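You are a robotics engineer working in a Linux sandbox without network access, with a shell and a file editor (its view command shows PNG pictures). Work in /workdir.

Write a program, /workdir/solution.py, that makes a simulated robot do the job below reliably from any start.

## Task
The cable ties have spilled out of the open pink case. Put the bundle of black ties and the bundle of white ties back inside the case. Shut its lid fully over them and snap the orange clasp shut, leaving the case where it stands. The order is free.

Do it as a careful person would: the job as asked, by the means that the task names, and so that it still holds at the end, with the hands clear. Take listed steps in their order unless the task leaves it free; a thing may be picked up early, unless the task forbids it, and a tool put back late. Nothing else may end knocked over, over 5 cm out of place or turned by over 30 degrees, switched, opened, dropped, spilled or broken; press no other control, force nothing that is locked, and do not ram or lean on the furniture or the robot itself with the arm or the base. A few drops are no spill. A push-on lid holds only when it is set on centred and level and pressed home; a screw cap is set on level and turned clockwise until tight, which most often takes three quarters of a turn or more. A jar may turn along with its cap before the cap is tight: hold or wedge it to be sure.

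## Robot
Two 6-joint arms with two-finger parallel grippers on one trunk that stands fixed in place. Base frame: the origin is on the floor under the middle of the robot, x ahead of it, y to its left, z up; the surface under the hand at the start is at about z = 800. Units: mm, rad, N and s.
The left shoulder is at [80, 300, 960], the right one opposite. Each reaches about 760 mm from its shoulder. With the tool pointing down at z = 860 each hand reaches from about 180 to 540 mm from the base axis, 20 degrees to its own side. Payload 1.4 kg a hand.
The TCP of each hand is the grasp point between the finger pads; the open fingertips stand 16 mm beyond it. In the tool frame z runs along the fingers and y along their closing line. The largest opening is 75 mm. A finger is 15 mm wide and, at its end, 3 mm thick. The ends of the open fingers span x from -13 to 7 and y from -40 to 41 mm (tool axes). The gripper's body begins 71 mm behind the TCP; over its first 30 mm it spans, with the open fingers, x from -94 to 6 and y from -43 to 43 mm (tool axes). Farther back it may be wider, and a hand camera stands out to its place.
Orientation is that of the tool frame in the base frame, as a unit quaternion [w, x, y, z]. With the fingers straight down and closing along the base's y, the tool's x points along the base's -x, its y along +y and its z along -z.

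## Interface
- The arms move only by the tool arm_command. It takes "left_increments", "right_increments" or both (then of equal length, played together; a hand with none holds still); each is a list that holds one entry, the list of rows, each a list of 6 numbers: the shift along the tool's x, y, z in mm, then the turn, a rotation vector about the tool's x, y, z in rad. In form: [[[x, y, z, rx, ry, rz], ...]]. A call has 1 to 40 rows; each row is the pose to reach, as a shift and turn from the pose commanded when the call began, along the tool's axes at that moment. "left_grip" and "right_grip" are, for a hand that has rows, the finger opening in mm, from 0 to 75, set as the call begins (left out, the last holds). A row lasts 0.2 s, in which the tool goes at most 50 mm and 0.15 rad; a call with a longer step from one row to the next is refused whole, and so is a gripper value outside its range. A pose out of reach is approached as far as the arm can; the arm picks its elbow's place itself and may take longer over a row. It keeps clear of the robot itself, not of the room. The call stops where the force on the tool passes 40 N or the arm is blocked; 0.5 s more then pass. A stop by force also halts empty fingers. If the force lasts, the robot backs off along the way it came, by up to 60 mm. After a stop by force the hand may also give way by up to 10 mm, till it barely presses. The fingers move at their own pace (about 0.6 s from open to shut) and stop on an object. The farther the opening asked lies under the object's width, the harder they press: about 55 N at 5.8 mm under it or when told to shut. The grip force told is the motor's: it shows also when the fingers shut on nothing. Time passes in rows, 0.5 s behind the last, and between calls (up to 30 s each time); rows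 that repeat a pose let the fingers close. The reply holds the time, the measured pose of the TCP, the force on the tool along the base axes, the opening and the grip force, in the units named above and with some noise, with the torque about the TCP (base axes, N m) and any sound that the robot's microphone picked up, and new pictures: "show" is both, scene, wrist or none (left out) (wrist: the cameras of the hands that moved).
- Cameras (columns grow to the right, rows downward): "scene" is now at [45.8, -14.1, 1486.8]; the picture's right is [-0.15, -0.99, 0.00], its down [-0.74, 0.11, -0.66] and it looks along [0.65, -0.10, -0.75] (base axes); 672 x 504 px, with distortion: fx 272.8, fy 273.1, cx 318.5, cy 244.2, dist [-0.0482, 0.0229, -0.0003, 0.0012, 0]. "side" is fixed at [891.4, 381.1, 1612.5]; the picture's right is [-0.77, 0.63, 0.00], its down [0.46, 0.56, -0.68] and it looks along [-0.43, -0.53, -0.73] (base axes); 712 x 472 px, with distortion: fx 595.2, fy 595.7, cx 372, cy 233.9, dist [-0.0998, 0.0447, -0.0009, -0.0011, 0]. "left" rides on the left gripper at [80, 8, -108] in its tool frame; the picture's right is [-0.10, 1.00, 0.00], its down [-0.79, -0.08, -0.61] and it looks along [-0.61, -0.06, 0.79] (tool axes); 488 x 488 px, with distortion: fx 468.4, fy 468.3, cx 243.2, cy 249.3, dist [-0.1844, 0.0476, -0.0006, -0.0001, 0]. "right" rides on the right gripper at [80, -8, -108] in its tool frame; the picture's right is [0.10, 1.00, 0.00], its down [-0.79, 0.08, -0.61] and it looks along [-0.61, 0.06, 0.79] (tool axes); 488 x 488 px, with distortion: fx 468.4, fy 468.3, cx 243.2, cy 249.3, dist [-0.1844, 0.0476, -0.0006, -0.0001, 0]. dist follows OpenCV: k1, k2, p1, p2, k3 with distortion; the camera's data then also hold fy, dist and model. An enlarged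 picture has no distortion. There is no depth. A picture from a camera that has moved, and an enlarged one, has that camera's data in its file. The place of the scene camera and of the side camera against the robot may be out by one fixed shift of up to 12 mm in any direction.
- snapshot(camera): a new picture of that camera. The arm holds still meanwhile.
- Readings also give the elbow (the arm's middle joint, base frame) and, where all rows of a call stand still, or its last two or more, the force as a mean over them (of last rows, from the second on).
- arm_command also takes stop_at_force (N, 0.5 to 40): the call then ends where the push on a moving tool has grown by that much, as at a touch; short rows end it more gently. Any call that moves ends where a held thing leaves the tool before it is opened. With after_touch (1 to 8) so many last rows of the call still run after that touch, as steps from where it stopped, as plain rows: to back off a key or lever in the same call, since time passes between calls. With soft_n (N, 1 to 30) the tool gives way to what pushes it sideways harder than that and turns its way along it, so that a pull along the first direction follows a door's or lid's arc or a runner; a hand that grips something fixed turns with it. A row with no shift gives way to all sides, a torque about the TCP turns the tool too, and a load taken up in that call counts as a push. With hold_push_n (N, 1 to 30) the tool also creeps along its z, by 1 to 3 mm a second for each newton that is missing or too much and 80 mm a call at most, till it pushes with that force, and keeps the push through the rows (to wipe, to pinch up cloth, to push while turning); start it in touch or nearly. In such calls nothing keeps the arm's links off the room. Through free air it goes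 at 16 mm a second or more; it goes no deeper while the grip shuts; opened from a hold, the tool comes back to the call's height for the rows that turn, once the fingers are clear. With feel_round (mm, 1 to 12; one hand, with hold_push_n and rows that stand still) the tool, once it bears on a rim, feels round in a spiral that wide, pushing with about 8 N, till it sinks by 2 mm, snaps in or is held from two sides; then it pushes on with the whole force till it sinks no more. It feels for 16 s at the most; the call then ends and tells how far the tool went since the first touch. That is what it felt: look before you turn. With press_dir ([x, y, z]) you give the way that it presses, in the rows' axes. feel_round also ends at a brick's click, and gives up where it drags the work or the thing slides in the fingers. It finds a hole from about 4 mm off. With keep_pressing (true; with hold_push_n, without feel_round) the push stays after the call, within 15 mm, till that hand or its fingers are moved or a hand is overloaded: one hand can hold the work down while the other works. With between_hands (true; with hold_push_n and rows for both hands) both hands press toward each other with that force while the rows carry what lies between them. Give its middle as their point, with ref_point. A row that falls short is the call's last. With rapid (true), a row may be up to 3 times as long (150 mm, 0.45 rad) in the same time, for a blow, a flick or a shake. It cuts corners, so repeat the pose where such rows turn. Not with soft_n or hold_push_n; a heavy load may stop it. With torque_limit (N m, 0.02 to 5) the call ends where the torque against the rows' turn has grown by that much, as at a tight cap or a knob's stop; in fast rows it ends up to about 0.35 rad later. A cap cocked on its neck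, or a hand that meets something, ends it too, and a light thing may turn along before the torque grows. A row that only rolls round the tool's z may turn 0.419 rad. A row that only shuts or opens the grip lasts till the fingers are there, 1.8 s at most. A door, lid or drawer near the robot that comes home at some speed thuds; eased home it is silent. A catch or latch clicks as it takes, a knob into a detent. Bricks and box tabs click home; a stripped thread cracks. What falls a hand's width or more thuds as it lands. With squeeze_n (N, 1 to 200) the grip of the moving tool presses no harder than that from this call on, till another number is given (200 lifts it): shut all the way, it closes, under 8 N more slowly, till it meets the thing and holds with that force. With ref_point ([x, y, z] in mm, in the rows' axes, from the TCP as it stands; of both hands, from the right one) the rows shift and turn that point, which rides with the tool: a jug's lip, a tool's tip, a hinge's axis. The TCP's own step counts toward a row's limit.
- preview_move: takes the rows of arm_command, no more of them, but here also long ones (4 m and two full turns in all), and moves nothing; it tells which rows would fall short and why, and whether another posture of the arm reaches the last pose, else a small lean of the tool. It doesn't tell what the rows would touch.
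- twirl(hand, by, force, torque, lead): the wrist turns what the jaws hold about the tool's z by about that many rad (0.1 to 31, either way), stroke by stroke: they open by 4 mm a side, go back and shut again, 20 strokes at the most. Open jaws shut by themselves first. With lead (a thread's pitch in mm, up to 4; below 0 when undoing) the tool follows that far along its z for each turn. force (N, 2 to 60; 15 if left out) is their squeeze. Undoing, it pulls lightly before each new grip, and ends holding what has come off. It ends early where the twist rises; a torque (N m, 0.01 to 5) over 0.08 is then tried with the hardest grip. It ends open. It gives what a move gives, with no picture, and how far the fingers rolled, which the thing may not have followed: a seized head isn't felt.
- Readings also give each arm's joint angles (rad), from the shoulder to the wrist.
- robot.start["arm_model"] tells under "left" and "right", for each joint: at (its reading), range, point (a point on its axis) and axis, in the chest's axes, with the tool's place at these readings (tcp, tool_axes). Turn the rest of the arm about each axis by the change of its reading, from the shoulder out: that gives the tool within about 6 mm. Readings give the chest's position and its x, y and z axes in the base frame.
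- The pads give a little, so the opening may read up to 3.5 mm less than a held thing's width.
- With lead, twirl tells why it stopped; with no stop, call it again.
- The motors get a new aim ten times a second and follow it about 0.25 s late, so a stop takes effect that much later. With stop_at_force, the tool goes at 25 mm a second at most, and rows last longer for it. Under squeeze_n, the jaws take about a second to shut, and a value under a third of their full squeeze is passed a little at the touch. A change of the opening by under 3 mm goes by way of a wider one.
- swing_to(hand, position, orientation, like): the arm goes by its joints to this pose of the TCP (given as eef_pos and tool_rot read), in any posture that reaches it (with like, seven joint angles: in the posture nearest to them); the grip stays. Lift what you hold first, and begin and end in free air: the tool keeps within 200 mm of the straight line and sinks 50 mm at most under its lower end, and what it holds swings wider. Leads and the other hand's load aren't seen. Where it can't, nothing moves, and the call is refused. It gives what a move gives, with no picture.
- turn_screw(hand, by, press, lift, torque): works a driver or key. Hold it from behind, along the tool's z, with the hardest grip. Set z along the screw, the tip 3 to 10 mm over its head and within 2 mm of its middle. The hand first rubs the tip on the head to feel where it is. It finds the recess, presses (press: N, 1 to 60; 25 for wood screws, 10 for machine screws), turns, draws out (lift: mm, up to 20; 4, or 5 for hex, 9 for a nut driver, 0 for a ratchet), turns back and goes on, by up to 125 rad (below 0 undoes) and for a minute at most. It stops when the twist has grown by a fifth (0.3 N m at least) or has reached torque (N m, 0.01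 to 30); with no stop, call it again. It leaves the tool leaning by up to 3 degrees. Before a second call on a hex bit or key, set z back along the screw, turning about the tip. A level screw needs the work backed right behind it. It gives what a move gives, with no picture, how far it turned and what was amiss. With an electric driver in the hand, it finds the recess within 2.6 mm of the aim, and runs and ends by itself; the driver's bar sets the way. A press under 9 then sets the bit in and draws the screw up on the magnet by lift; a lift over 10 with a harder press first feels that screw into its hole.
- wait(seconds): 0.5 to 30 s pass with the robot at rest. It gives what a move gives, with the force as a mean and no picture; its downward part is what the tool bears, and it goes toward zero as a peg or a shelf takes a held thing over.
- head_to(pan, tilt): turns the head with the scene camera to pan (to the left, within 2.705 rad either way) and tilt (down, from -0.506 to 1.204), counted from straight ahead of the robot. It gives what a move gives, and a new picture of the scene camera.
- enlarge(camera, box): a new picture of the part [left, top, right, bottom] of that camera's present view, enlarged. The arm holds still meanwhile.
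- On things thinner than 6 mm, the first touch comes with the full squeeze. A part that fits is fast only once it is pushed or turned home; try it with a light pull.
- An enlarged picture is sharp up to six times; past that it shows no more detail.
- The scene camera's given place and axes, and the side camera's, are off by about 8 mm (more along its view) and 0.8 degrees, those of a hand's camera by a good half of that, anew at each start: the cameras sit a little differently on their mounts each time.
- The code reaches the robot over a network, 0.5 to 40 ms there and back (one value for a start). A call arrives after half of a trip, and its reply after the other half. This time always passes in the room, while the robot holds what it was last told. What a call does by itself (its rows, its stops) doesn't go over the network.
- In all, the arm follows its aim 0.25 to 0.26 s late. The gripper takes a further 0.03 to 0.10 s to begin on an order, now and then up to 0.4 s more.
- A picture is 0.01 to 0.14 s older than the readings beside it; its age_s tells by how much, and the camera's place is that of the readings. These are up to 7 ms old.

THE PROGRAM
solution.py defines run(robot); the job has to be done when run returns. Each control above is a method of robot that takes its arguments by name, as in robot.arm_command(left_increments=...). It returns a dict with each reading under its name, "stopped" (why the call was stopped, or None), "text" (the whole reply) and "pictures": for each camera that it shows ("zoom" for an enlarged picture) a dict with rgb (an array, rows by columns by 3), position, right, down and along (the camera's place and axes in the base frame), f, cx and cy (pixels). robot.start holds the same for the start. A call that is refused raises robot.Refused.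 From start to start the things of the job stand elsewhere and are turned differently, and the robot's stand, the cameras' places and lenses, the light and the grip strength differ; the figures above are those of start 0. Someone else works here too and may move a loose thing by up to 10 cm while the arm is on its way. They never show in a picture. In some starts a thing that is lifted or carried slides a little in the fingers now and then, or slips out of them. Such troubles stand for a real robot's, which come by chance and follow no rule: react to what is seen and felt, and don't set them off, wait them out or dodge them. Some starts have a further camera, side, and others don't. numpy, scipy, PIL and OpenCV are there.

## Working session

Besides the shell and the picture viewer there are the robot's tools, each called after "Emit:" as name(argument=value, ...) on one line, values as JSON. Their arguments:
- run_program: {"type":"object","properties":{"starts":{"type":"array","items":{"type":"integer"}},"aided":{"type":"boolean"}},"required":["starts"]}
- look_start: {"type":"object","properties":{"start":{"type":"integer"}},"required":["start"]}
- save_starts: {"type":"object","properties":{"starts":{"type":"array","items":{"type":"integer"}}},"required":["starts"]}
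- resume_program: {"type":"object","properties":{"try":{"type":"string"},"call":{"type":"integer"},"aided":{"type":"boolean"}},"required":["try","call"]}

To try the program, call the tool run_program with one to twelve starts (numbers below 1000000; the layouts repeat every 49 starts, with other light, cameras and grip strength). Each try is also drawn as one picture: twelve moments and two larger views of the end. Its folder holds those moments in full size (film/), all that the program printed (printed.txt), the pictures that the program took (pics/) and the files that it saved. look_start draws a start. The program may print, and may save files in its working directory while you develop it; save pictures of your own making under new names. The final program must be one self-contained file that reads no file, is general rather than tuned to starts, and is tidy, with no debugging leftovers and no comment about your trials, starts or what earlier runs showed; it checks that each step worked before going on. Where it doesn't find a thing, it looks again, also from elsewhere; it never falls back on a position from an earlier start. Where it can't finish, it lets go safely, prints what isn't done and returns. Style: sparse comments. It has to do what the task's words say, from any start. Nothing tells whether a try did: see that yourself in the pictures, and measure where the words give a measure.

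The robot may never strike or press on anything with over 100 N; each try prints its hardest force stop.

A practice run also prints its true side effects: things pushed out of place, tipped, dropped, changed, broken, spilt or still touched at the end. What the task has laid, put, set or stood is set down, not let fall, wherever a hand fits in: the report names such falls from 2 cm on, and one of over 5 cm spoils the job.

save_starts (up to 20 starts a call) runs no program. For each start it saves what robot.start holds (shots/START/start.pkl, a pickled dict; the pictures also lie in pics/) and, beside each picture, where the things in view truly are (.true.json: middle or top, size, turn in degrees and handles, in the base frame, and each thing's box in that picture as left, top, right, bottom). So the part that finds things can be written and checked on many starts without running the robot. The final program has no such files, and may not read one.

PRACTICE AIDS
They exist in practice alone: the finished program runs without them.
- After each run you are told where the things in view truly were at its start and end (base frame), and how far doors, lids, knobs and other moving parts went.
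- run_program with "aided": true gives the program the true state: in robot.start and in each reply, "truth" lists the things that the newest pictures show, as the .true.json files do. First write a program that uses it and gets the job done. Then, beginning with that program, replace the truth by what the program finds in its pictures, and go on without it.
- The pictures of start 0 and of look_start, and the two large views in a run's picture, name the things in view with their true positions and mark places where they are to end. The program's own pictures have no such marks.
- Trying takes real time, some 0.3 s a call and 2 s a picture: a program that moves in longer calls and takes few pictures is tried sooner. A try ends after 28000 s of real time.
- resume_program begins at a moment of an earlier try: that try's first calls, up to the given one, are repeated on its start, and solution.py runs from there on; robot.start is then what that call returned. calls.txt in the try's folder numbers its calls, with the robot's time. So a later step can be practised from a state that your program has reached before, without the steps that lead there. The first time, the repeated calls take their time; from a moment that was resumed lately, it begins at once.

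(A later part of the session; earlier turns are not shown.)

```bash
cd /workdir && cat arm.py && ls runs | tail -20 && cat build.py
```

```text
import numpy as np
from vision import *


def between(a, b, shift, turn):
    """Poses on the straight way from pose a to pose b, without a."""
    d, w = b[0] - a[0], rotvec(a[1].T @ b[1])
    n = int(np.ceil(max(1, np.linalg.norm(d) / shift, np.linalg.norm(w) / turn)))
    t = np.arange(1, n + 1)[:, None] / n
    return a[0] + t * d, a[1] @ rot(t * w)


class Arm:
    """One arm. Its model takes joint readings to poses over the table; its camera keeps that model calibrated."""
    PLAY = np.radians([0.18, 0.62, 0.45, 0.33, 0.22, 0.26])
    GIVE = np.array([1, 1, 1, 2.5, 5, 5])
    # Joint offsets, two link lengths, the shoulder's place, the camera's turn and shift on its mount.
    SPREAD = np.r_[np.radians([1.5, 1.5, 1.5, 3.5, 1.5, 3]), 4, 4, 15, 15, 3, [0.005] * 3, [4] * 3]
    DRIFT = np.r_[np.radians([0, 0.05, 0.05, 0.15, 0.1, 0.1]), 0, 0, 0.3, 0.3, 0.8, [0] * 6]

    def __init__(self, robot, side):
        self.robot, self.side = robot, side
        self.model = self.nominal = Kinematics(robot.start, side)
        self.errors, self.cov, self.looks = np.zeros(17), np.diag(self.SPREAD ** 2), 0
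        self.take(robot.start)
        self.restart()
        self.held = self.source = self.mate = None

    def take(self, reply):
        self.reply = reply
        self.q = np.array(reply[self.side + '_joint angles'])[JOINTS]
        self.read = self.nominal.forward(self.q)[:2]
        self.gap = reply[self.side + '_finger_gap']

    def restart(self):
        self.aim, self.sent, self.lead, self.trim = self.q, self.q, np.zeros(6), np.zeros(6)

    def pose(self, q=None):
        return self.model.forward(self.q if q is None else q)[:2]

    def steps(self, a, b, shift, turn):
        """Joint vectors from a to b, without a, between which the tool moves no more than shift and turn."""
        p, R, _ = self.nominal.forward(np.linspace(a, b, 9))
        shifts = np.linalg.norm(np.diff(p, axis=0), axis=1) / shift
        turns = np.linalg.norm(rotvec(R[:-1].swapaxes(1, 2) @ R[1:]), axis=1) / turn
        return np.linspace(a, b, 1 + int(np.ceil(8 * max(*shifts, *turns, 0.01))))[1:]

    def send(self, qs, grip=None, **options):
        """Plays joint vectors as rows. False where the arm was stopped on the way."""
        qs = np.concatenate([self.steps(a, b, 47, 0.14) for a, b in zip([self.sent, *qs], qs)])
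        for part in np.split(qs, range(40, len(qs), 40)):
            (p0, R0, _), (p, R, _) = self.nominal.forward(self.sent), self.nominal.forward(part)
            call = dict(options, **{self.side + '_increments': [np.c_[(p - p0) @ R0, rotvec(R0.T @ R)].tolist()]})
            if grip is not None:
                call[self.side + '_grip'] = grip
            self.take(self.robot.arm_command(**call))
            self.sent = part[-1]
            if self.reply['stopped']:
                self.mate.take(self.reply)
                self.mate.restart()
            if self.reply['stopped'] or any('out of reach' in key for key in self.reply):
                self.restart()
                return False
        return True

    def follow(self, path, pace=34, **options):
        """Goes through joint vectors, each joint sent a little ahead to make up for its friction."""
        rows = []
        for q in path:
            for step in self.steps(self.aim, q, pace, min(pace / 200, 0.11)):
                self.lead = np.clip(self.lead + np.clip(2.3 * (step - self.aim), -self.PLAY, self.PLAY), -self.PLAY, self.PLAY)
                self.aim = step
                rows.append(step + self.lead + self.trim)
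        return self.send(rows, **options)

    def line(self, p, R=None, **options):
        here = self.pose(self.aim)
        q, room = self.model.inverse(*between(here, (p, here[1] if R is None else R), 36, 0.11))
        return room.min() > -0.1 and self.follow(q, **options)

    def miss(self):
        return self.pose(self.aim)[0] - self.pose()[0]

    def jacobian(self):
        return (self.pose(self.q + 1e-3 * np.eye(6))[0] - self.pose()[0]) / 1e-3

    def press(self, depth):
        """Aims that much farther in the way that the joints give, so that the push goes straight down."""
        J = self.jacobian()
        give = self.GIVE * J[:, 2]
        return self.follow([self.aim - depth * give / np.linalg.norm(give @ J)], pace=3)

    def correct(self, gain):
        """Trims the next commands by the smallest joint changes that would cancel the TCP's present miss."""
        J = self.jacobian()
        change = gain * J @ np.linalg.solve(J.T @ J + 900 * np.eye(3), np.clip(self.miss(), -7, 7))
        self.trim = np.clip(self.trim + change, -0.02, 0.02)
        self.lead = np.clip(self.lead + 1.5 * change, -self.PLAY, self.PLAY)

    def settle(self, tries=3):
        """Takes out the arm's miss. False where it is so large that something must be in the way."""
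        for _ in range(tries):
            if 1.8 < np.linalg.norm(self.miss()) < 18:
                self.correct(0.6)
                self.follow([self.aim])
        return np.linalg.norm(self.miss()) < 10

    def lift(self, height=50):
        """Raises the hand; at the edge of its reach it also draws it in."""
        p, R = self.pose()
        inward = unit((self.model.base - p) * [1, 1, 0])
        for draw in (0, 0.2, 0.5, 1):
            goal = p + height * (UP + draw * inward)
            if self.model.inverse(goal, R)[1] > -0.1:
                return self.line(goal, R, pace=25)
        return False

    def rest(self):
        """The hand goes on swinging in the joints' play after the motors have stopped."""
        self.take(self.robot.wait(seconds=1))

    def holds(self):
        if self.held is not None and self.reply['stopped']:
            self.rest()
        if self.gap < 4:
            self.held = None
        return self.held is not None

    def grip(self, gap):
        self.follow([self.aim] * 2, grip=gap)

    def placed(self, view, errors):
        """The hand camera's view, moved to where the model says the camera is."""
        p, R, _ = self.nominal.adjusted(errors).forward(self.q)
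        place = p + R @ (self.read[1].T @ (view.p - self.read[0]) + errors[14:])
        return view.moved(R @ rot(errors[11:14]) @ self.read[1].T, place - view.p)

    def update(self, residual, slack=()):
        """Kalman step on the model's errors and on further offsets with spread slack. Gives a surprise score,
        those offsets, and a function that adopts the result."""
        root = np.linalg.cholesky(self.cov + np.diag(self.DRIFT ** 2))
        u, cov = solve(lambda u: residual(self.errors + root @ u[:17], u[17:] * slack), np.ones(17 + len(slack)))
        errors = self.errors + root @ u[:17]

        def adopt():
            self.errors, self.cov, self.model = errors, root @ cov[:17, :17] @ root.T, self.nominal.adjusted(errors)

        return dot(u, u) + (residual(errors, u[17:] * slack) ** 2).sum(), u[17:] * slack, adopt

    def learn_mount(self, view):
        seen = fingertips(view, *self.read, self.gap) if self.gap > 60 else None
        if seen is not None:
            tips = (FINGER_RIM[2] + [0, self.gap / 2, 0]) * [[1, -1, 1], [1, 1, 1]]

            def residual(errors, _):
                (p, R, _), camera = self.nominal.adjusted(errors).forward(self.q), self.placed(view, errors)
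                c = (p + tips @ R.T - camera.p) @ camera.R
                return ((c[:, :2] / c[:, 2:] - seen) * view.K[0, 0]).ravel() / 1.5

            surprise, _, adopt = self.update(residual)
            if surprise < 20:
                adopt()

    def learn_case(self, view, fit, slack):
        """Matches the model to a fit of the case in this hand's picture; gives the case where it then stands."""
        white = np.linalg.inv(np.linalg.cholesky(fit.cov[:6, :6] * 6))

        def residual(errors, x):
            camera, case = self.placed(view, errors), fit.case.changed(np.r_[x, 0, 0])
            return white @ np.r_[rotvec(fit.case.R @ case.R.T @ camera.R @ fit.view.R.T),
                                 fit.case.world(case.local(camera.p)) - fit.view.p]

        for spread in (slack, 60):
            surprise, x, adopt = self.update(residual, np.array([1, 1, 0.005]) * spread)
            if surprise < 40:
                adopt()
                self.looks += 1
                return fit.case.changed(np.r_[x, 0, 0])
        return None
042_start27
042_start31
042_start36
042_start39
042_start44
042_start67
043_start15
043_start23
043_start25
043_start27
043_start33
043_start35
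043_start40
043_start42
043_start43
043_start44
043_start46
043_start5
044_start46
045_start46
import sys,re
mods=sys.argv[1:]
head=[];body=[]
for m in mods:
    L=open(m+'.py').read().split('\n'); keep=[]
    for l in L:
        if re.match(r'from \w+ import \*',l): continue
        if re.match(r'(import|from) ',l):
            if l not in head: head.append(l)
            continue
        keep.append(l)
    body.append('\n'.join(keep).strip('\n'))
std=sorted(h for h in head if h.split()[1] in('copy','itertools','math','time','pickle','collections'))
rest=sorted((h for h in head if h not in std),key=lambda h:(h.startswith('from'),h))
doc=open('doc.txt').read() if 'task' in mods else ''
open('solution.py','w').write(doc+'\n'.join(std)+'\n\n'+'\n'.join(rest)+'\n\n'+'\n\n\n'.join(body)+'\n')
```

```bash
cd /workdir && cat plan.py
```

```text
import numpy as np
from world import *

TIP = np.array([2.3, 0.0, 16.0])
LENS, GAZE = np.array([80.0, 0.0, -108.0]), unit([-0.61, 0, 0.79])
FINGER_EDGES = np.array([[(x, 2.7 * s, 16), (root, 6.5 * s, -5)] for x, root in ((-3, -21.9), (7.7, 7.7)) for s in (-1, 1)])
BUNDLE_POINTS = block((-66, -33, 0, 33, 66), (-9, 9), (0,))
OPEN, PICK_GAP, DROP_GAP = 75, 46, 36
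CLASP_END = (108.1, 0, 47.3)
MIDWAY = np.array([430.0, 0.0, TABLE + 6])
LEVERS = np.array([450, 450, 350, 200, 150, 100])


def apply(R, v):
    return (R @ np.asarray(v, float)[..., None])[..., 0]


def flipped(R):
    return np.swapaxes(R, -1, -2)


def along(p, way, distances):
    return p[..., None, :] + np.array(distances)[:, None] * way[..., None, :]


def backward(R):
    return unit(UP - R[..., 2])


def aimed(arm, p, tilt, swing, roll):
    """Tool axes tilted away from the arm's shoulder, swung to the side and rolled."""
    d = p - arm.model.base
    return turn(2, np.arctan2(d[..., 1], d[..., 0])) @ turn(1, -tilt) @ turn(0, swing) @ DOWN_TOOL @ turn(2, roll)


def apart(R, other):
    return np.arccos(np.clip(((R * other).sum((-1, -2)) - 1) / 2, -1, 1))


def plan_look(world, arm, points, hint=None, distance=240, margin=0):
    """A pose from which the hand's camera has the points in open view, turned much like hint."""
    middle = points.mean(0)
    hint = aimed(arm, middle, 0.3, 0, 0) if hint is None else hint
    gap = OPEN if arm.held is None else arm.gap
    hand = hand_balls(arm.side, gap)[:-3] - [*LENS, 0]

    def pose(x):
        R = aimed(arm, middle, *x.T[:3])
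        return middle - apply(R, LENS + x[:, 3:4] * unit(GAZE + np.c_[x[:, 4:], 0 * x[:, 0]])), R

    def cost(x):
        p, R = pose(x)
        sight = points - (p + R @ LENS)[:, None]
        line = points[:, None] - np.linspace(0.06, 0.9, 16)[:, None] * sight[:, :, None]
        body, lid, _ = case_distances(world.case, line)
        blocked = np.minimum(body + 4, lid).min(-1) < 3
        if world.other is not None:
            blocked |= world.from_other(line).min(-1) < 0
        rays = unit(sight @ R)
        blocked |= (np.linalg.norm(np.cross(rays[:, :, None], hand[:, :3]), axis=-1) < hand[:, 3] + 5).any(-1) | (rays @ GAZE < 0.9)
        return (strain(world.shortfall(arm, p[:, None], R[:, None], gap) + 12 + margin) + 40 * blocked.mean(-1)
                + 4 * apart(R, hint) + np.abs(x[:, 3:] - [distance, 0, 0]) @ [0.04, 14, 14] + 30 * np.maximum((R @ GAZE)[:, 2] + 0.8, 0))

    x, c = search([(-0.4, 1.1), (-0.7, 0.7), (-1.9, 1.9), (185, 420), (-0.3, 0.25), (-0.25, 0.25)], cost, 700, 25)
    return [v[0] for v in pose(x[None])], c


def plan_way(world, arm, goal, gap):
    """Joint vectors that lead round everything to goal. Only near its ends may the way be as tight as they are."""
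    ends = np.array([arm.aim, goal])
    tight = world.crowding(arm, ends, gap)

    def excess(q):
        away = np.linalg.norm((q[..., None, :] - ends) * LEVERS, axis=-1)
        return np.maximum(world.crowding(arm, q, gap) - np.maximum((tight + 2 - 0.2 * away).max(-1), -30), 0)

    def corners(x):
        x = x.reshape(-1, 2, 5)
        vias = ends + x[..., 4:] * (ends[::-1] - ends) + np.pad(x[..., :4], ((0, 0), (0, 0), (0, 2)))
        low = np.maximum(arm.model.low + 0.1, [-9, -9, 0.3, -9, -9, -9])
        return np.insert(np.clip(vias, low, arm.model.high - 0.1), [0, 2], ends, axis=1)

    def cost(x):
        way = corners(x)
        legs = np.diff(way, axis=1)
        lengths = np.linalg.norm(legs * LEVERS, axis=-1)
        q = way[:, :3, None] + np.linspace(0.125, 1, 8)[:, None] * legs[:, :, None]
        return ((1 + (excess(q) ** 2).mean(-1) / 15) * lengths).sum(1)

    if not excess(np.linspace(arm.aim, goal, 40)).any():
        return [goal]
    spans = [(-0.4, 0.4), (-0.8, 0.2), (-0.6, 0.9), (-0.7, 0.7), (0, 0.5)]
    return corners(search(2 * spans, cost, 150, seed=2 * [0, -0.2, 0, 0, 0], batch=80)[0])[0, 1:]


GRASPS = [(-56, 56), (-1, 1), (-0.25, 0.25), (-0.45, 0.45), (-6, 6), (0, 1)]
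LAYS = [(-14, 14), (-32, 32), (0, 20), (-0.3, 0.3), (-0.15, 0.15), (-0.95, 0.95), (0, 1)]


def grasp(bundle, x):
    """Tool pose on a bundle, and the bundle's middle and axes in the tool once it is gripped."""
    offset, tilt, lean, skew, aside, flip = x.T[:6]
    A = bundle.R @ turn(2, skew)
    R = A @ turn(0, lean) @ turn(1, tilt) @ turn(2, np.pi * (flip > 0.5)) @ DOWN_TOOL
    spot, normal = bundle.p + apply(bundle.R, np.stack([offset, aside, 0 * aside], -1)), bundle.R[..., 2]
    p = spot + (np.abs(apply(flipped(R), normal)) @ [5.4, PICK_GAP / 2, 0] - 5)[..., None] * normal - R @ TIP
    return p, R, apply(flipped(R), spot - offset[..., None] * A[..., 0] - p), flipped(R) @ A


def grasp_cost(world, arm, colour, x, bundle=None):
    p, R, middle, axes = grasp(bundle or world.bundles[colour], x)
    held = middle[:, None, None] + BUNDLE_POINTS[::2, :1] * axes[:, None, None, :, 0]
    lack = world.shortfall(arm, along(p, backward(R), [0, 13, 32, 60]), R[:, None], PICK_GAP, held=held, skip=colour)
    at_end = np.maximum(np.abs(x[:, :4]) @ [1, 0, 0, 15] - 48, 0)
    return strain(lack + 3) + np.abs(x[:, :5]) @ [0.06, 3, 18, 8, 0.6] + 0.6 * at_end, middle, axes


def lay(case, middle, axes, x):
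    """Tool pose that holds a bundle just over the floor of the case."""
    ahead, across, height, yaw, pitch, roll, flip = x.T
    R = turn(2, case.yaw + yaw + np.pi * (flip > 0.5)) @ turn(1, pitch) @ turn(0, roll) @ flipped(axes)
    rise = 12.5 + height + 12 * np.abs(np.sin(roll)) + 66 * np.abs(pitch)
    return case.world(np.stack([ahead, across, rise], -1)) - apply(R, middle), R


def lay_cost(world, arm, colour, middle, axes, x):
    p, R = lay(world.case, middle, axes, x)
    held = np.broadcast_to((middle[..., None, :] + BUNDLE_POINTS @ flipped(axes))[..., None, :, :], (len(x), 1, 10, 3))
    lack = world.shortfall(arm, along(p, UP, [0, 22, 55]), R[:, None], DROP_GAP, held=held, skip=colour)
    return strain(lack) + np.abs(x[:, :6]) @ [0.15, 0, 0.4, 4, 25, 4] + 0.12 * np.abs(np.abs(x[:, 1]) - 21)


def plan_carry(world, arm, colour, seed=None):
    def cost(x):
        c, middle, axes = grasp_cost(world, arm, colour, x)
        return c + lay_cost(world, arm, colour, middle, axes, x[:, 6:])

    return search(GRASPS + LAYS, cost, 2000 if seed is None else 300, 11, seed)


def remoteness(world, middles):
    hemmed = np.maximum(70 - world.clearance(along(middles, UP, [30, 80, 130])).min(1), 0)
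    return 0.2 * hemmed + 0.1 * np.linalg.norm(middles - MIDWAY, axis=1)


def moved_to(x):
    return Bundle(MIDWAY + x[..., 6:8] @ np.eye(2, 3), x[..., 8])


def plan_move(world, arm, colour, seed=None):
    """A grasp, and a free place on the table to set the bundle down for a better one."""
    others = [b.points() for c, b in world.bundles.items() if c != colour]

    def cost(x):
        new = moved_to(x)
        points = new.p[:, None] + BUNDLE_POINTS @ flipped(new.R)
        near = np.min([world.clearance(points), *[np.linalg.norm(points - p, axis=-1) for b in others for p in b]], (0, 2))
        return (grasp_cost(world, arm, colour, x)[0] + 0.3 * grasp_cost(world, arm, colour, x, new)[0]
                + np.maximum(35 - near, 0) + 0.5 * remoteness(world, new.p))

    return search(GRASPS + [(-100, 120), (-180, 180), (-3.2, 3.2)], cost, 2000 if seed is None else 300, 15, seed)


def drag(arm, bundle, x):
    """Poses that hook the closed fingers over a bundle and draw it along. Also gives, for steps on the way, the
    bundle's middle, its yaw, and its angle to the pull."""
    offset, heading, length, tilt, swing, roll = x.T
    spot = bundle.p + offset[..., None] * bundle.R[:, 0]
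    home = (MIDWAY - bundle.p)[:2]
    heading = heading + np.arctan2(home[1], home[0])
    way = turn(2, heading)[..., 0]
    steps = length[..., None] * np.array([0, 0.33, 0.67, 1])
    # The dragged point leads and the rest swings in behind it like a trailer.
    angle = wrap(bundle.yaw + np.pi * (offset < 0) - heading)[..., None]
    angles = 2 * np.arctan(np.tan(angle / 2) * np.exp(-steps * (np.abs(offset) / (offset ** 2 + 50 ** 2))[..., None]))
    yaws = heading[..., None] + angles
    spots = spot[..., None, :] + steps[..., None] * way[..., None, :]
    middles = spots - np.abs(offset)[..., None, None] * turn(2, yaws)[..., 0]
    R = aimed(arm, bundle.p, tilt, swing, roll)
    low = 5.4 * np.abs(R[..., 2, 0]) + 2.7 * np.abs(R[..., 2, 1])
    lead = 8 + 10 * np.clip(-dot(R[..., 2], way) / -R[..., 2, 2], 0, 1.4)
    tips = spots - lead[..., None, None] * way[..., None, :] + (low - 4)[..., None, None] * UP
    start = tips[..., :1, :] - 6 * way[..., None, :]
    tips = np.concatenate([start + 50 * backward(R)[..., None, :], start, tips[..., 1:, :]], -2)
    return tips - (R @ TIP)[..., None, :], R, middles, yaws, angles


def plan_drag(world, arm, colour, seed=None):
    def cost(x):
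        p, R, middles, yaws, angles = drag(arm, world.bundles[colour], x)
        lack = world.shortfall(arm, p, R[:, None], 0, skip=colour)
        rub = world.clearance(middles[:, 1:, None] + BUNDLE_POINTS @ turn(2, -yaws[:, 1:])).min((1, 2))
        slip = np.maximum(0.75 - np.abs(np.sin(angles)), 0) @ [120, 15, 15, 15]
        return (strain(lack) + 0.8 * np.maximum(10 - rub, 0) + slip + remoteness(world, middles[:, -1])
                + np.abs(x[:, [0, 3, 4]]) @ [0.03, 4, 3])

    return search([(-55, 55), (-2.3, 2.3), (40, 190), (0, 1.05), (-0.6, 0.6), (-1.9, 1.9)], cost, 2000, 20, seed)


def bearing(frame, R, depth):
    """Sets the fingers against a face that looks along frame's x, depth below its top edge. Gives the TCP's offset
    from that edge, the way off the contact, and how far the fingers lean over the edge and so bear on it instead."""
    A = flipped(frame) @ R
    tips, roots = np.moveaxis(FINGER_EDGES @ flipped(A)[..., None, :, :], -2, 0)
    down = np.concatenate([tips - roots, A[..., None, :, 2]], -2)
    over = np.maximum(np.arctan2(down[..., 0], -down[..., 2]), 0)
    aside = 0.5 * down[..., 1] / np.maximum(np.hypot(down[..., 0], down[..., 2]), np.abs(down[..., 1]))
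    offsets = np.asarray(depth)[..., None, None] * np.stack([np.sin(over), aside, -np.cos(over)], -1)[..., :4, :] - tips
    off = turn(1, -over[..., 4])[..., 0]
    first = np.exp(dot(offsets, off[..., None, :]))
    first /= first.sum(-1, keepdims=True)
    return apply(frame, (first[..., None] * offsets).sum(-2)), apply(frame, off), dot(first, over[..., :4])


def lid_sweep(arm, case, x):
    """Poses that come down behind the lid and carry it shut with the closed fingers, and the lid's angles."""
    ahead, depth, tilt, tilt_end, swing, roll = x.T[..., None]
    share = np.r_[1, 1, np.linspace(1, 0, 10)]
    angles = case.lid * share
    R = aimed(arm, case.p, tilt_end + (tilt - tilt_end) * share, swing, roll)
    axes = case.R @ turn(0, -angles)
    offset, off, _ = bearing(axes[..., [2, 0, 1]] * [1, -1, -1], R, depth)
    p = case.world(Case.HINGE) + axes @ [0, -114.5, 8.6] + ahead[..., None] * case.R[:, 0] + offset
    p[..., :2, :] += 28 * off[..., :2, :]
    p[..., 0, :] += 45 * backward(R[..., 0, :, :])
    return p, R, angles


def plan_lid(world, arm):
    def cost(x):
        p, R, angles = lid_sweep(arm, world.case, x)
        lack = np.maximum(world.shortfall(arm, p[:, :2], R[:, :2], 0),
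                          world.shortfall(arm, p[:, 2::3], R[:, 2::3], 0, touch='lid', lid=angles[2::3, None]))
        return strain(lack) + np.abs(x - [0, 24, 0.1, 0.1, 0, 0]) @ [0, 0.2, 5, 4, 4, 1] + 0.15 * np.abs(np.abs(x[:, 0]) - 45)

    return search([(-80, 80), (10, 35), (-0.4, 1.2), (-0.4, 1.1), (-0.8, 0.8), (-1.9, 1.9)], cost, 2000, 12)


def hook(arm, case, x):
    """Poses that get the closed fingers behind the clasp, round its end or one side, and carry it shut.
    Also gives its angles on the way and the fingers' lean."""
    depth, tilt, swing, roll, side, spare = x.T[..., None]
    side = np.round(side)
    angles = case.clasp * np.r_[1, 1, np.linspace(1, 0, 7), 0]
    frames = case.R @ turn(1, angles) @ turn(0, side * np.pi / 2)
    R = aimed(arm, case.world(Case.PIVOT), tilt, swing, roll)
    offset, off, over = bearing(frames, R, depth)
    edge = CLASP_END - np.stack([0 * side, 12.7 * side, 8 * side ** 2], -1)
    # Fingers that lean far over the clasp meet its lip before its outer edge.
    p = case.on_clasp(edge, angles) + offset + 9.3 * np.maximum(-dot(off, frames[..., 0]), 0)[..., None] * off
    p += np.outer([0, 0, *np.linspace(-3, -7, 7), 0], case.R[:, 0])
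    p[..., :2, :] += (spare + depth * np.maximum(-R[..., 2] @ case.R[:, 0], 0))[..., None] * case.R[:, 0]
    p += (side * [-9, -9, *[4] * 7, 0])[..., None] * case.R[:, 1]
    p[..., 0, :] += 40 * backward(R[..., 0, :, :])
    p[..., -1, :] += 8 * off[..., -1, :]
    return p, R, angles, over[..., 0]


def plan_hook(world, arm, slipped=()):
    def cost(x):
        p, R, angles, over = hook(arm, world.case, x)
        lack = np.maximum(world.shortfall(arm, p[:, :1], R, 0),
                          world.shortfall(arm, p[:, [1, 3, 5, 8]], R, 0, touch='clasp', clasp=angles[[1, 3, 5, 8], None]) - 3)
        low = TABLE + 1.5 - (p[:, 1, 2] + (R[:, 0, 2] @ FINGER_EDGES.reshape(-1, 3).T).min(-1))
        askew = np.abs(R[:, 0, :, 2] @ world.case.R[:, 1]) * np.maximum(over - 1.2, 0)
        # Fingers that point at the case push with their tips, too near the pivot.
        pointing = np.maximum(-R[:, 0, :, 2] @ world.case.R[:, 0] - 0.25, 0)
        return (strain(lack) + 3 * np.maximum(low, 0) + 8 * np.maximum(over - 0.8, 0) + 160 * np.maximum(over - 1.97, 0)
                + 25 * askew + 7 * pointing + np.abs(x - [12, 0.2, 0, 0, 0, 11]) @ [1.2, 1, 2, 0.3, 0, 0.4]
                + (3 + 100 * np.maximum(over - 1.35, 0)) * (np.abs(x[:, 4]) > 0.5) + 3 * (np.round(x[:, 4:5]) == np.round(slipped)).sum(1) ** 2)

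    return search([(3, 12), (-0.9, 1.1), (-1.1, 1.1), (-1.9, 1.9), (-1.2, 1.2), (7, 11)], cost, 3000, 10)


def hold(arm, case, x):
    """Poses over and on the shut lid, for the closed fingers to hold the case down."""
    ahead, across, tilt, swing, roll = x.T
    R = aimed(arm, case.p, tilt, swing, roll)
    rise = TIP[2] * R[..., 2, 2] + TIP[0] * R[..., 2, 0] - (R[..., 2, :] @ FINGER_EDGES[:, 0].T).min(-1)
    return along(case.world(np.stack([ahead, across, 44.6 + rise], -1)) - R @ TIP, UP, [45, 0]), R


def plan_hold(world, arm):
    def cost(x):
        p, R = hold(arm, world.case, x)
        return strain(world.shortfall(arm, p, R[:, None], 0, touch='lid')) + np.abs(x - [-30, 0, 0, 0, 0]) @ [0.02, 0.08, 3, 3, 0.3]

    return search([(-78, 50), (-38, 38), (-0.5, 1.2), (-0.9, 0.9), (-1.9, 1.9)], cost, 1200)


def shove(arm, case, shift, x):
    """Poses that push the shut case by one end, in line with its middle; the shift they give, and the fingers' lean."""
    across, depth, tilt, swing, roll = x.T
    frame = case.R @ turn(2, np.pi * (shift @ case.R[:, 0] > 0))
    R = aimed(arm, case.p, tilt, swing, roll)
    offset, _, over = bearing(frame, R, depth)
    lever = 96.5 * frame[:, 0] + across[..., None] * frame[:, 1]
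    gained = unit(lever) * dot(unit(lever), shift)[..., None]
    p, off = case.p + lever + 44.6 * UP + offset, 10 * frame[:, 0]
    return np.stack([p + off + 40 * backward(R), p + off, p, p + gained, p + gained + off], -2), R, gained, over


def plan_shove(world, arm, shift):
    beyond = World(world.room, world.case.changed([*3 * shift[:2], 0, 0, 0]))

    def cost(x):
        p, R, gained, over = shove(arm, world.case, shift, x)
        lack = np.maximum(world.shortfall(arm, p[:, :3], R[:, None], 0, touch='lid body'),
                          beyond.shortfall(arm, p[:, 3:], R[:, None], 0, touch='lid body'))
        return (strain(lack) + 0.4 * np.linalg.norm(shift - gained, axis=1) + 3 * over + 40 * np.maximum(over - 0.9, 0)
                + np.abs(x[:, 1:] - [20, 0.1, 0, 0]) @ [0.6, 1, 2, 0.3])

    return search([(-42, 42), (8, 20), (-0.5, 1.1), (-0.9, 0.9), (-1.9, 1.9)], cost, 1200)


def plan_clasp(world, arms, tried=()):
    """The cost of shutting the clasp, the arm that hooks it, and the one that holds the case down, with its plan."""
    options = []
    for worker, holder in (arms, arms[::-1]):
        x, cost = plan_hook(world, worker)
        p, R, _, over = hook(worker, world.case, x)
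        toll = 12 * tried.count(worker)
        options.append((toll + cost + 25 + 60 * max(over - 0.8, 0), worker, None, None))
        if toll + cost < min(o[0] for o in options):
            y, more = plan_hold(world.beside(worker, p[[0, 1, -2]], R), holder)
            options.append((toll + cost + more, worker, holder, y))
            if more > 12:
                y, more = plan_hold(world, holder)
                cost = plan_hook(world.beside(holder, *hold(holder, world.case, y)), worker)[1]
                options.append((toll + cost + more, worker, holder, y))
    return min(options, key=lambda o: o[0])


def plan_shift(world, arms, tried):
    """The least pull on the case, beside its clasp, that brings the clasp well within reach and can be undone."""
    def doubt(cost):
        return cost + max(cost - 27, 0)

    home, best = world.case, (doubt(plan_clasp(world, arms, tried)[0]), np.zeros(3))
    for distance in (25, 45, 65, 85):
        toll = 10 + 0.3 * distance
        for across in (-36, 36):
            shift = distance * home.R @ unit([-96.5, across, 0])
            moved = World(world.room, home.changed([*shift[:2], 0, 0, 0]))
            rim = [world.room.distance(c.world(block((-95, 0, 95), (-55, 55), (8,)))).min() for c in (moved.case, home)]
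            if toll + 18 < best[0] and rim[0] > min(rim[1], 7) - 1:
                pull, push = [min(plan_shove(w, arm, s)[1] for arm in arms) for w, s in ((world, shift), (moved, -shift))]
                if push < 45:
                    best = min(best, (toll + 0.5 * pull + doubt(plan_clasp(moved, arms)[0]), shift), key=lambda o: o[0])
    return best[1]
```

```bash
cd /workdir && cat world.py && cat runs/045_start46/log.txt && cat t58.py t65.py t66.py exp15.py
```

```text
import copy
import cv2
import numpy as np
from scipy import ndimage
from scipy.spatial.distance import cdist
from vision import *

# Balls (x, y, z, radius) in tool axes; a finger's y counts outward from its pad.
FINGER_BALLS = np.array([(x, r, z, r) for z, r, xs in (
    (14.5, 1.5, (-2, 6)), (7, 2.5, (-8, -1, 5)), (-3, 3.5, (-16, -6, 4)), (-15, 4.5, (-25, -11, 3)),
    (-30, 6, (-38, -18, 2)), (-48, 8, (-58, -30, 0)), (-63, 9, (-85, -58, -30, -2))) for x in xs])
BODY_BALLS = np.array([(x, y, -86, 17) for x in (-80, -44, -8) for y in (-28, 0, 28)]
                      + [(-44, 0, z, 34) for z in (-115, -140, -166)] + [(20, 0, -112, 9), (50, 0, -112, 9)])
FINGERS = 2 * len(FINGER_BALLS)
COARSE = np.r_[0:FINGERS:5, FINGERS:FINGERS + len(BODY_BALLS) + 6]
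# The robot itself keeps its arms this much farther apart at the wrist, the links and the elbow.
BULK = np.r_[np.zeros(len(COARSE) - 9), 25, 0, 0, 0, 28, 23, 16, 16, 40]
# The left half of the robot's beam, mast and shoulder mount.
TRUNK = [((-200, -1, 0), (178, 420, 890)), ((-35, -1, 0), (35, 35, 1600)), ((10, 230, 0), (120, 370, 1000))]


def hand_balls(side, gap):
    fingers = [(FINGER_BALLS + [0, gap / 2, 0, 0]) * [1, s, 1, 1] for s in (-1, 1)]
    return np.concatenate([*fingers, BODY_BALLS, [(85, 8 if side == 'left' else -8, -113, 16)]])


def arm_balls(arm, q, gap, held=None):
    """Middles and radii of balls that cover the hand, the arm's links and what is held, with a margin."""
    p, R, joints = arm.model.forward(q)
    hand = hand_balls(arm.side, gap)
    links = np.array([(0, 0.5, 0.5), (0, 1, 0), (0.25, 0.75, 0), (0.5, 0.5, 0), (1, 0, 0)]) @ joints
    middles = [p[..., None, :] + hand[:, :3] @ R.swapaxes(-1, -2), links]
    radii = [hand[:, 3] + 0.04 * (16 - hand[:, 2]), [48] * 5]
    if held is not None:
        middles.append(p[..., None, :] + held @ R.swapaxes(-1, -2))
        radii.append([4] * held.shape[-2])
    return np.concatenate(middles, -2), np.concatenate(radii)


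def bulk(arm, balls, radii):
    """The fewer, larger balls that keep one arm away from the other."""
    upper = arm.model.base + np.array([[0.4], [0.7]]) * (balls[..., COARSE[-1:], :] - arm.model.base)
    return np.concatenate([balls[..., COARSE, :], upper], -2), np.r_[radii[COARSE] + BULK, 73, 78]


def swept(arm, qs, gap):
    middles, sizes = bulk(arm, *arm_balls(arm, np.atleast_2d(qs), gap))
    return middles.reshape(-1, 3), np.tile(sizes, len(middles))


def box_distance(v, low, high):
    d = np.maximum(np.subtract(low, v), v - high)
    return np.sqrt((np.maximum(d, 0) ** 2).sum(-1)) + np.minimum(d.max(-1), 0)


def disc(radius):
    return cv2.getStructuringElement(cv2.MORPH_ELLIPSE, (2 * radius + 1,) * 2)


class Room:
    """Distances to whatever else stands on the table, bounded by its outline in a picture from above."""
    CELL, CORNER, SHAPE = 7.0, np.array([140.0, -700.0, TABLE]), (120, 200, 56)

    def __init__(self, view):
        ground = self.CORNER + self.CELL * np.moveaxis(np.indices((*self.SHAPE[:2], 1)), 0, -1)[:, :, 0]
        levels = self.CELL * np.arange(self.SHAPE[2])

        def below(mask, z=0):
            return (sample(mask, view.pixels(ground + z * UP)) > 0.5).astype(np.uint8)

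        def opened(mask, radius):
            return cv2.morphologyEx(mask, cv2.MORPH_OPEN, disc(radius))

        blue = opened(below(view.blue), 2)
        table = np.maximum.accumulate(cv2.fillConvexPoly(blue, cv2.convexHull(cv2.findNonZero(blue)), 1), axis=0)
        taken = below(~view.blue & ~view.hidden) & cv2.dilate(cv2.erode(table, disc(1)), np.ones((1, 61), np.uint8))
        pale = cv2.morphologyEx(below(~view.blue & ~view.warm & (view.light > 1.2)), cv2.MORPH_CLOSE, disc(2))
        solid = opened(taken & ~cv2.dilate(opened(pale, 4), disc(3)), 1)
        # The foot of a large thing lies in shadow and mirrors the table's blue.
        dim = ~view.blue | (view.light < 0.55)
        foot = cv2.dilate(solid & cv2.dilate(opened(solid, 8), disc(12)), disc(4))
        solid |= foot & below(dim & ~view.hidden, levels[2])
        for ring in cv2.findContours(solid, cv2.RETR_EXTERNAL, cv2.CHAIN_APPROX_SIMPLE)[0]:
            solid |= cv2.fillConvexPoly(np.zeros_like(solid), cv2.convexHull(ring), 1) & below(view.hidden)
        depth = self.CELL * cv2.distanceTransform(solid, cv2.DIST_L2, 5)
        cap = np.minimum(5 * cv2.dilate(depth, disc(6)), 165 + np.maximum(depth - 60, 0))
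        self.height = 12.0 * taken
        columns = view.pixels(ground[solid > 0][:, None] + levels[:, None] * UP)
        hull = (sample(cv2.morphologyEx(dim.astype(np.uint8), cv2.MORPH_CLOSE, disc(3)), columns) > 0.5) | (levels < 14)
        self.height[solid > 0] = np.minimum(cap[solid > 0], self.CELL * np.logical_and.accumulate(hull, 1).sum(1))
        self.build(depth)

    def build(self, depth):
        levels = self.CELL * np.arange(self.SHAPE[2])
        empty = levels >= self.height[..., None]
        self.field = self.CELL * (ndimage.distance_transform_edt(empty) - 0.5)
        self.field[~empty] = -np.minimum(depth[..., None], self.height[..., None] - levels)[~empty]

    def distance(self, v):
        return ndimage.map_coordinates(self.field, np.moveaxis((v - self.CORNER) / self.CELL, -1, 0), order=1, mode='nearest')


def case_distances(case, v, lid=None, clasp=None):
    """Distances from the case's body, its lid and its clasp; the angles may be arrays."""
    v = case.local(v)
    body = np.maximum(box_distance(v, (-95, -55, 0), (95, 55, 36)), -box_distance(v, (-92, -52, -99), (92, 52, 999)))

    def undo(centre, i, angle):
        d, c, s = v - centre, np.cos(angle), np.sin(angle)
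        turned = d.copy()
        turned[..., i], turned[..., 2] = c * d[..., i] - s * d[..., 2], s * d[..., i] + c * d[..., 2]
        return turned + centre

    on_lid = undo(Case.HINGE, 1, case.lid if lid is None else lid)
    on_clasp = undo(Case.PIVOT, 0, case.clasp if clasp is None else clasp)
    return (body, np.min([box_distance(on_lid, b.min(0), b.max(0)) for b in Case.LID], 0),
            np.min([box_distance(on_clasp, b.min(0), b.max(0)) for b in Case.CLASP[2:]], 0))


class World:
    """bundles: the loose ones; packed: those in the case, in its frame; other: the arm that stands in the way."""

    def __init__(self, room, case):
        self.room, self.case, self.bundles, self.packed, self.other = room, case, {}, {}, None

    def knows(self, colour):
        return colour in self.bundles or colour in self.packed

    def note(self, colour, bundle):
        self.bundles.pop(colour, None)
        self.packed.pop(colour, None)
        if self.case.covers(bundle.p) and bundle.p[2] < TABLE + 12:
            self.packed[colour] = Bundle(self.case.local(bundle.p), bundle.yaw - self.case.yaw)
        else:
            self.bundles[colour] = bundle

    def beside(self, arm, p, R):
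        """This world with that arm standing in it at all those poses."""
        world = copy.copy(self)
        world.other = swept(arm, arm.model.inverse(p, R)[0], 0)
        return world

    def clearance(self, v):
        return np.min([self.room.distance(v), *case_distances(self.case, v)], 0)

    def from_other(self, v):
        middles, sizes = self.other
        return (cdist(v.reshape(-1, 3), middles) - sizes).min(1).reshape(v.shape[:-1])

    def crowding(self, arm, q, gap, held=None, touch='', skip=None, **angles):
        """By how many mm the arm comes too near anything. held: points that ride with the tool; touch: the parts of
        the case that the fingers may meet; skip: the bundle that does not count."""
        held = arm.held if held is None else held
        balls, radii = arm_balls(arm, q, gap, held)
        finger = np.arange(len(radii)) < FINGERS
        carried = np.arange(len(radii)) >= len(radii) - (0 if held is None else held.shape[-2])
        near = np.minimum(self.room.distance(balls), balls[..., 2] - TABLE + 12 * (finger | carried))
        close = balls[..., 0] < 260
        near[close] = np.min([near[close], *[box_distance(np.abs(balls[close]), *box) for box in TRUNK]], 0)
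        body, lid, clasp = case_distances(self.case, balls, **angles)
        # A touch on the open lid's top tips the case over.
        for name, d in (('body', body), ('lid', lid - 7 * ~(finger | carried)), ('clasp', clasp)):
            near = np.minimum(near, d + 12 * finger * (name in touch))
        packed = {colour: Bundle(self.case.world(b.p), b.yaw + self.case.yaw) for colour, b in self.packed.items()}
        for colour, b in {**self.bundles, **packed}.items():
            if colour != skip:
                near = np.minimum(near, box_distance((balls - b.p) @ b.R, (-70, -13, -6), (70, 13, 6)) + 4 - 6 * carried)
        if self.other is None:
            return (radii - near).max(-1)
        middles, sizes = bulk(arm, balls, radii)
        return np.maximum((radii - near).max(-1), (sizes + 26 - self.from_other(middles)).max(-1))

    def shortfall(self, arm, p, R, gap, **options):
        """For each path of poses, the worst lack of clearance or reach in mm; below zero there is room to spare."""
        q, room = arm.model.inverse(p, R)
        lack = -200 * room.min(-1)
        near = lack < 60
        options = {k: v[near] if isinstance(v, np.ndarray) and len(v) == len(near) else v for k, v in options.items()}
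        lack[~near] += 60
        lack[near] = np.maximum(lack[near], 0) + np.maximum(self.crowding(arm, q[near], gap, **options).max(-1), np.minimum(lack[near], 0))
        return lack


def strain(lack):
    return 0.4 * np.maximum(lack + 8, 0) + 3 * np.maximum(lack, 0)
# any other thing that moved during a run
import pickle,glob,sys,numpy as np
for d in sorted(glob.glob(f'runs/{sys.argv[1]}_start*')):
    try: L=pickle.load(open(d+'/log.pkl','rb'))
    except Exception: continue
    known=[]
    for i,(name,kw,o) in enumerate(L):
        for t in o.get('truth',[]):
            if any(w in t['name'] for w in('bundle','case')): continue
            c=np.array(t['centre']); ds=[(np.linalg.norm(c-k[1]),j) for j,k in enumerate(known) if k[0]==t['name']]
            if ds and min(ds)[0]<25:
                j=min(ds)[1]
                if min(ds)[0]>1.5: print(d,'#%d'%i,t['name'],known[j][1],'->',c,'last seen #%d'%known[j][2]); known[j][1]=c
                known[j][2]=i
            else: known.append([t['name'],c,i])
from replay import *
import sys,time
t=time.time()
run,upto=sys.argv[1],int(sys.argv[2])
src=open(f'runs/{run}/solution.py').read()
src=src.replace("            self.sent = part[-1]\n","            self.sent = part[-1]\n            REC.append((SPY[0].n,self.side,self.pose(self.aim),self.pose(),self.errors.copy(),self.q.copy(),self.aim.copy(),copy.copy(JOB[0].world.case)))\n").replace("SPY=[]","SPY=[];REC=[];JOB=[]").replace("    job = Job(robot)\n","    job = Job(robot); JOB.append(job)\n")
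m,job,L=replay(run,upto,src=src)
out=[(n,s,a,b,e,q,aim,c and (c.p,c.yaw,c.lid,c.clasp)) for n,s,a,b,e,q,aim,c in m.REC]
pickle.dump(out,open(f'v/rec_{run}.pkl','wb'))
print(time.time()-t)
import pickle,sys,numpy as np
from plan import *
np.set_printoptions(suppress=True,linewidth=220,precision=1)
run=sys.argv[1]
L=pickle.load(open(f'runs/{run}/log.pkl','rb'))
for n,s,a,b,e,q,aim,c in pickle.load(open(f'v/rec_{run}.pkl','rb')):
    if int(sys.argv[2])<=n<=int(sys.argv[3]):
        case=Case(c[0],*c[1:]); T={t['name']:t for t in L[n][2]['truth']}
        print(n,s[0],'aim',case.local(a[0]+a[1]@TIP),'is',case.local(b[0]+b[1]@TIP),'z',b[1][:,2].round(2)*10,'q',np.degrees(q).round(),'case',T['pink case']['centre'][:2],T['orange case clasp']['now'],'F',L[n][2][s+'_contact_force'], 'err',np.degrees(e[:6]),e[6:11] if n%10==0 else '')
def run(robot):
    job=restore(robot); job.draw_clasp(job.arms[W],job.arms[1-W])
```

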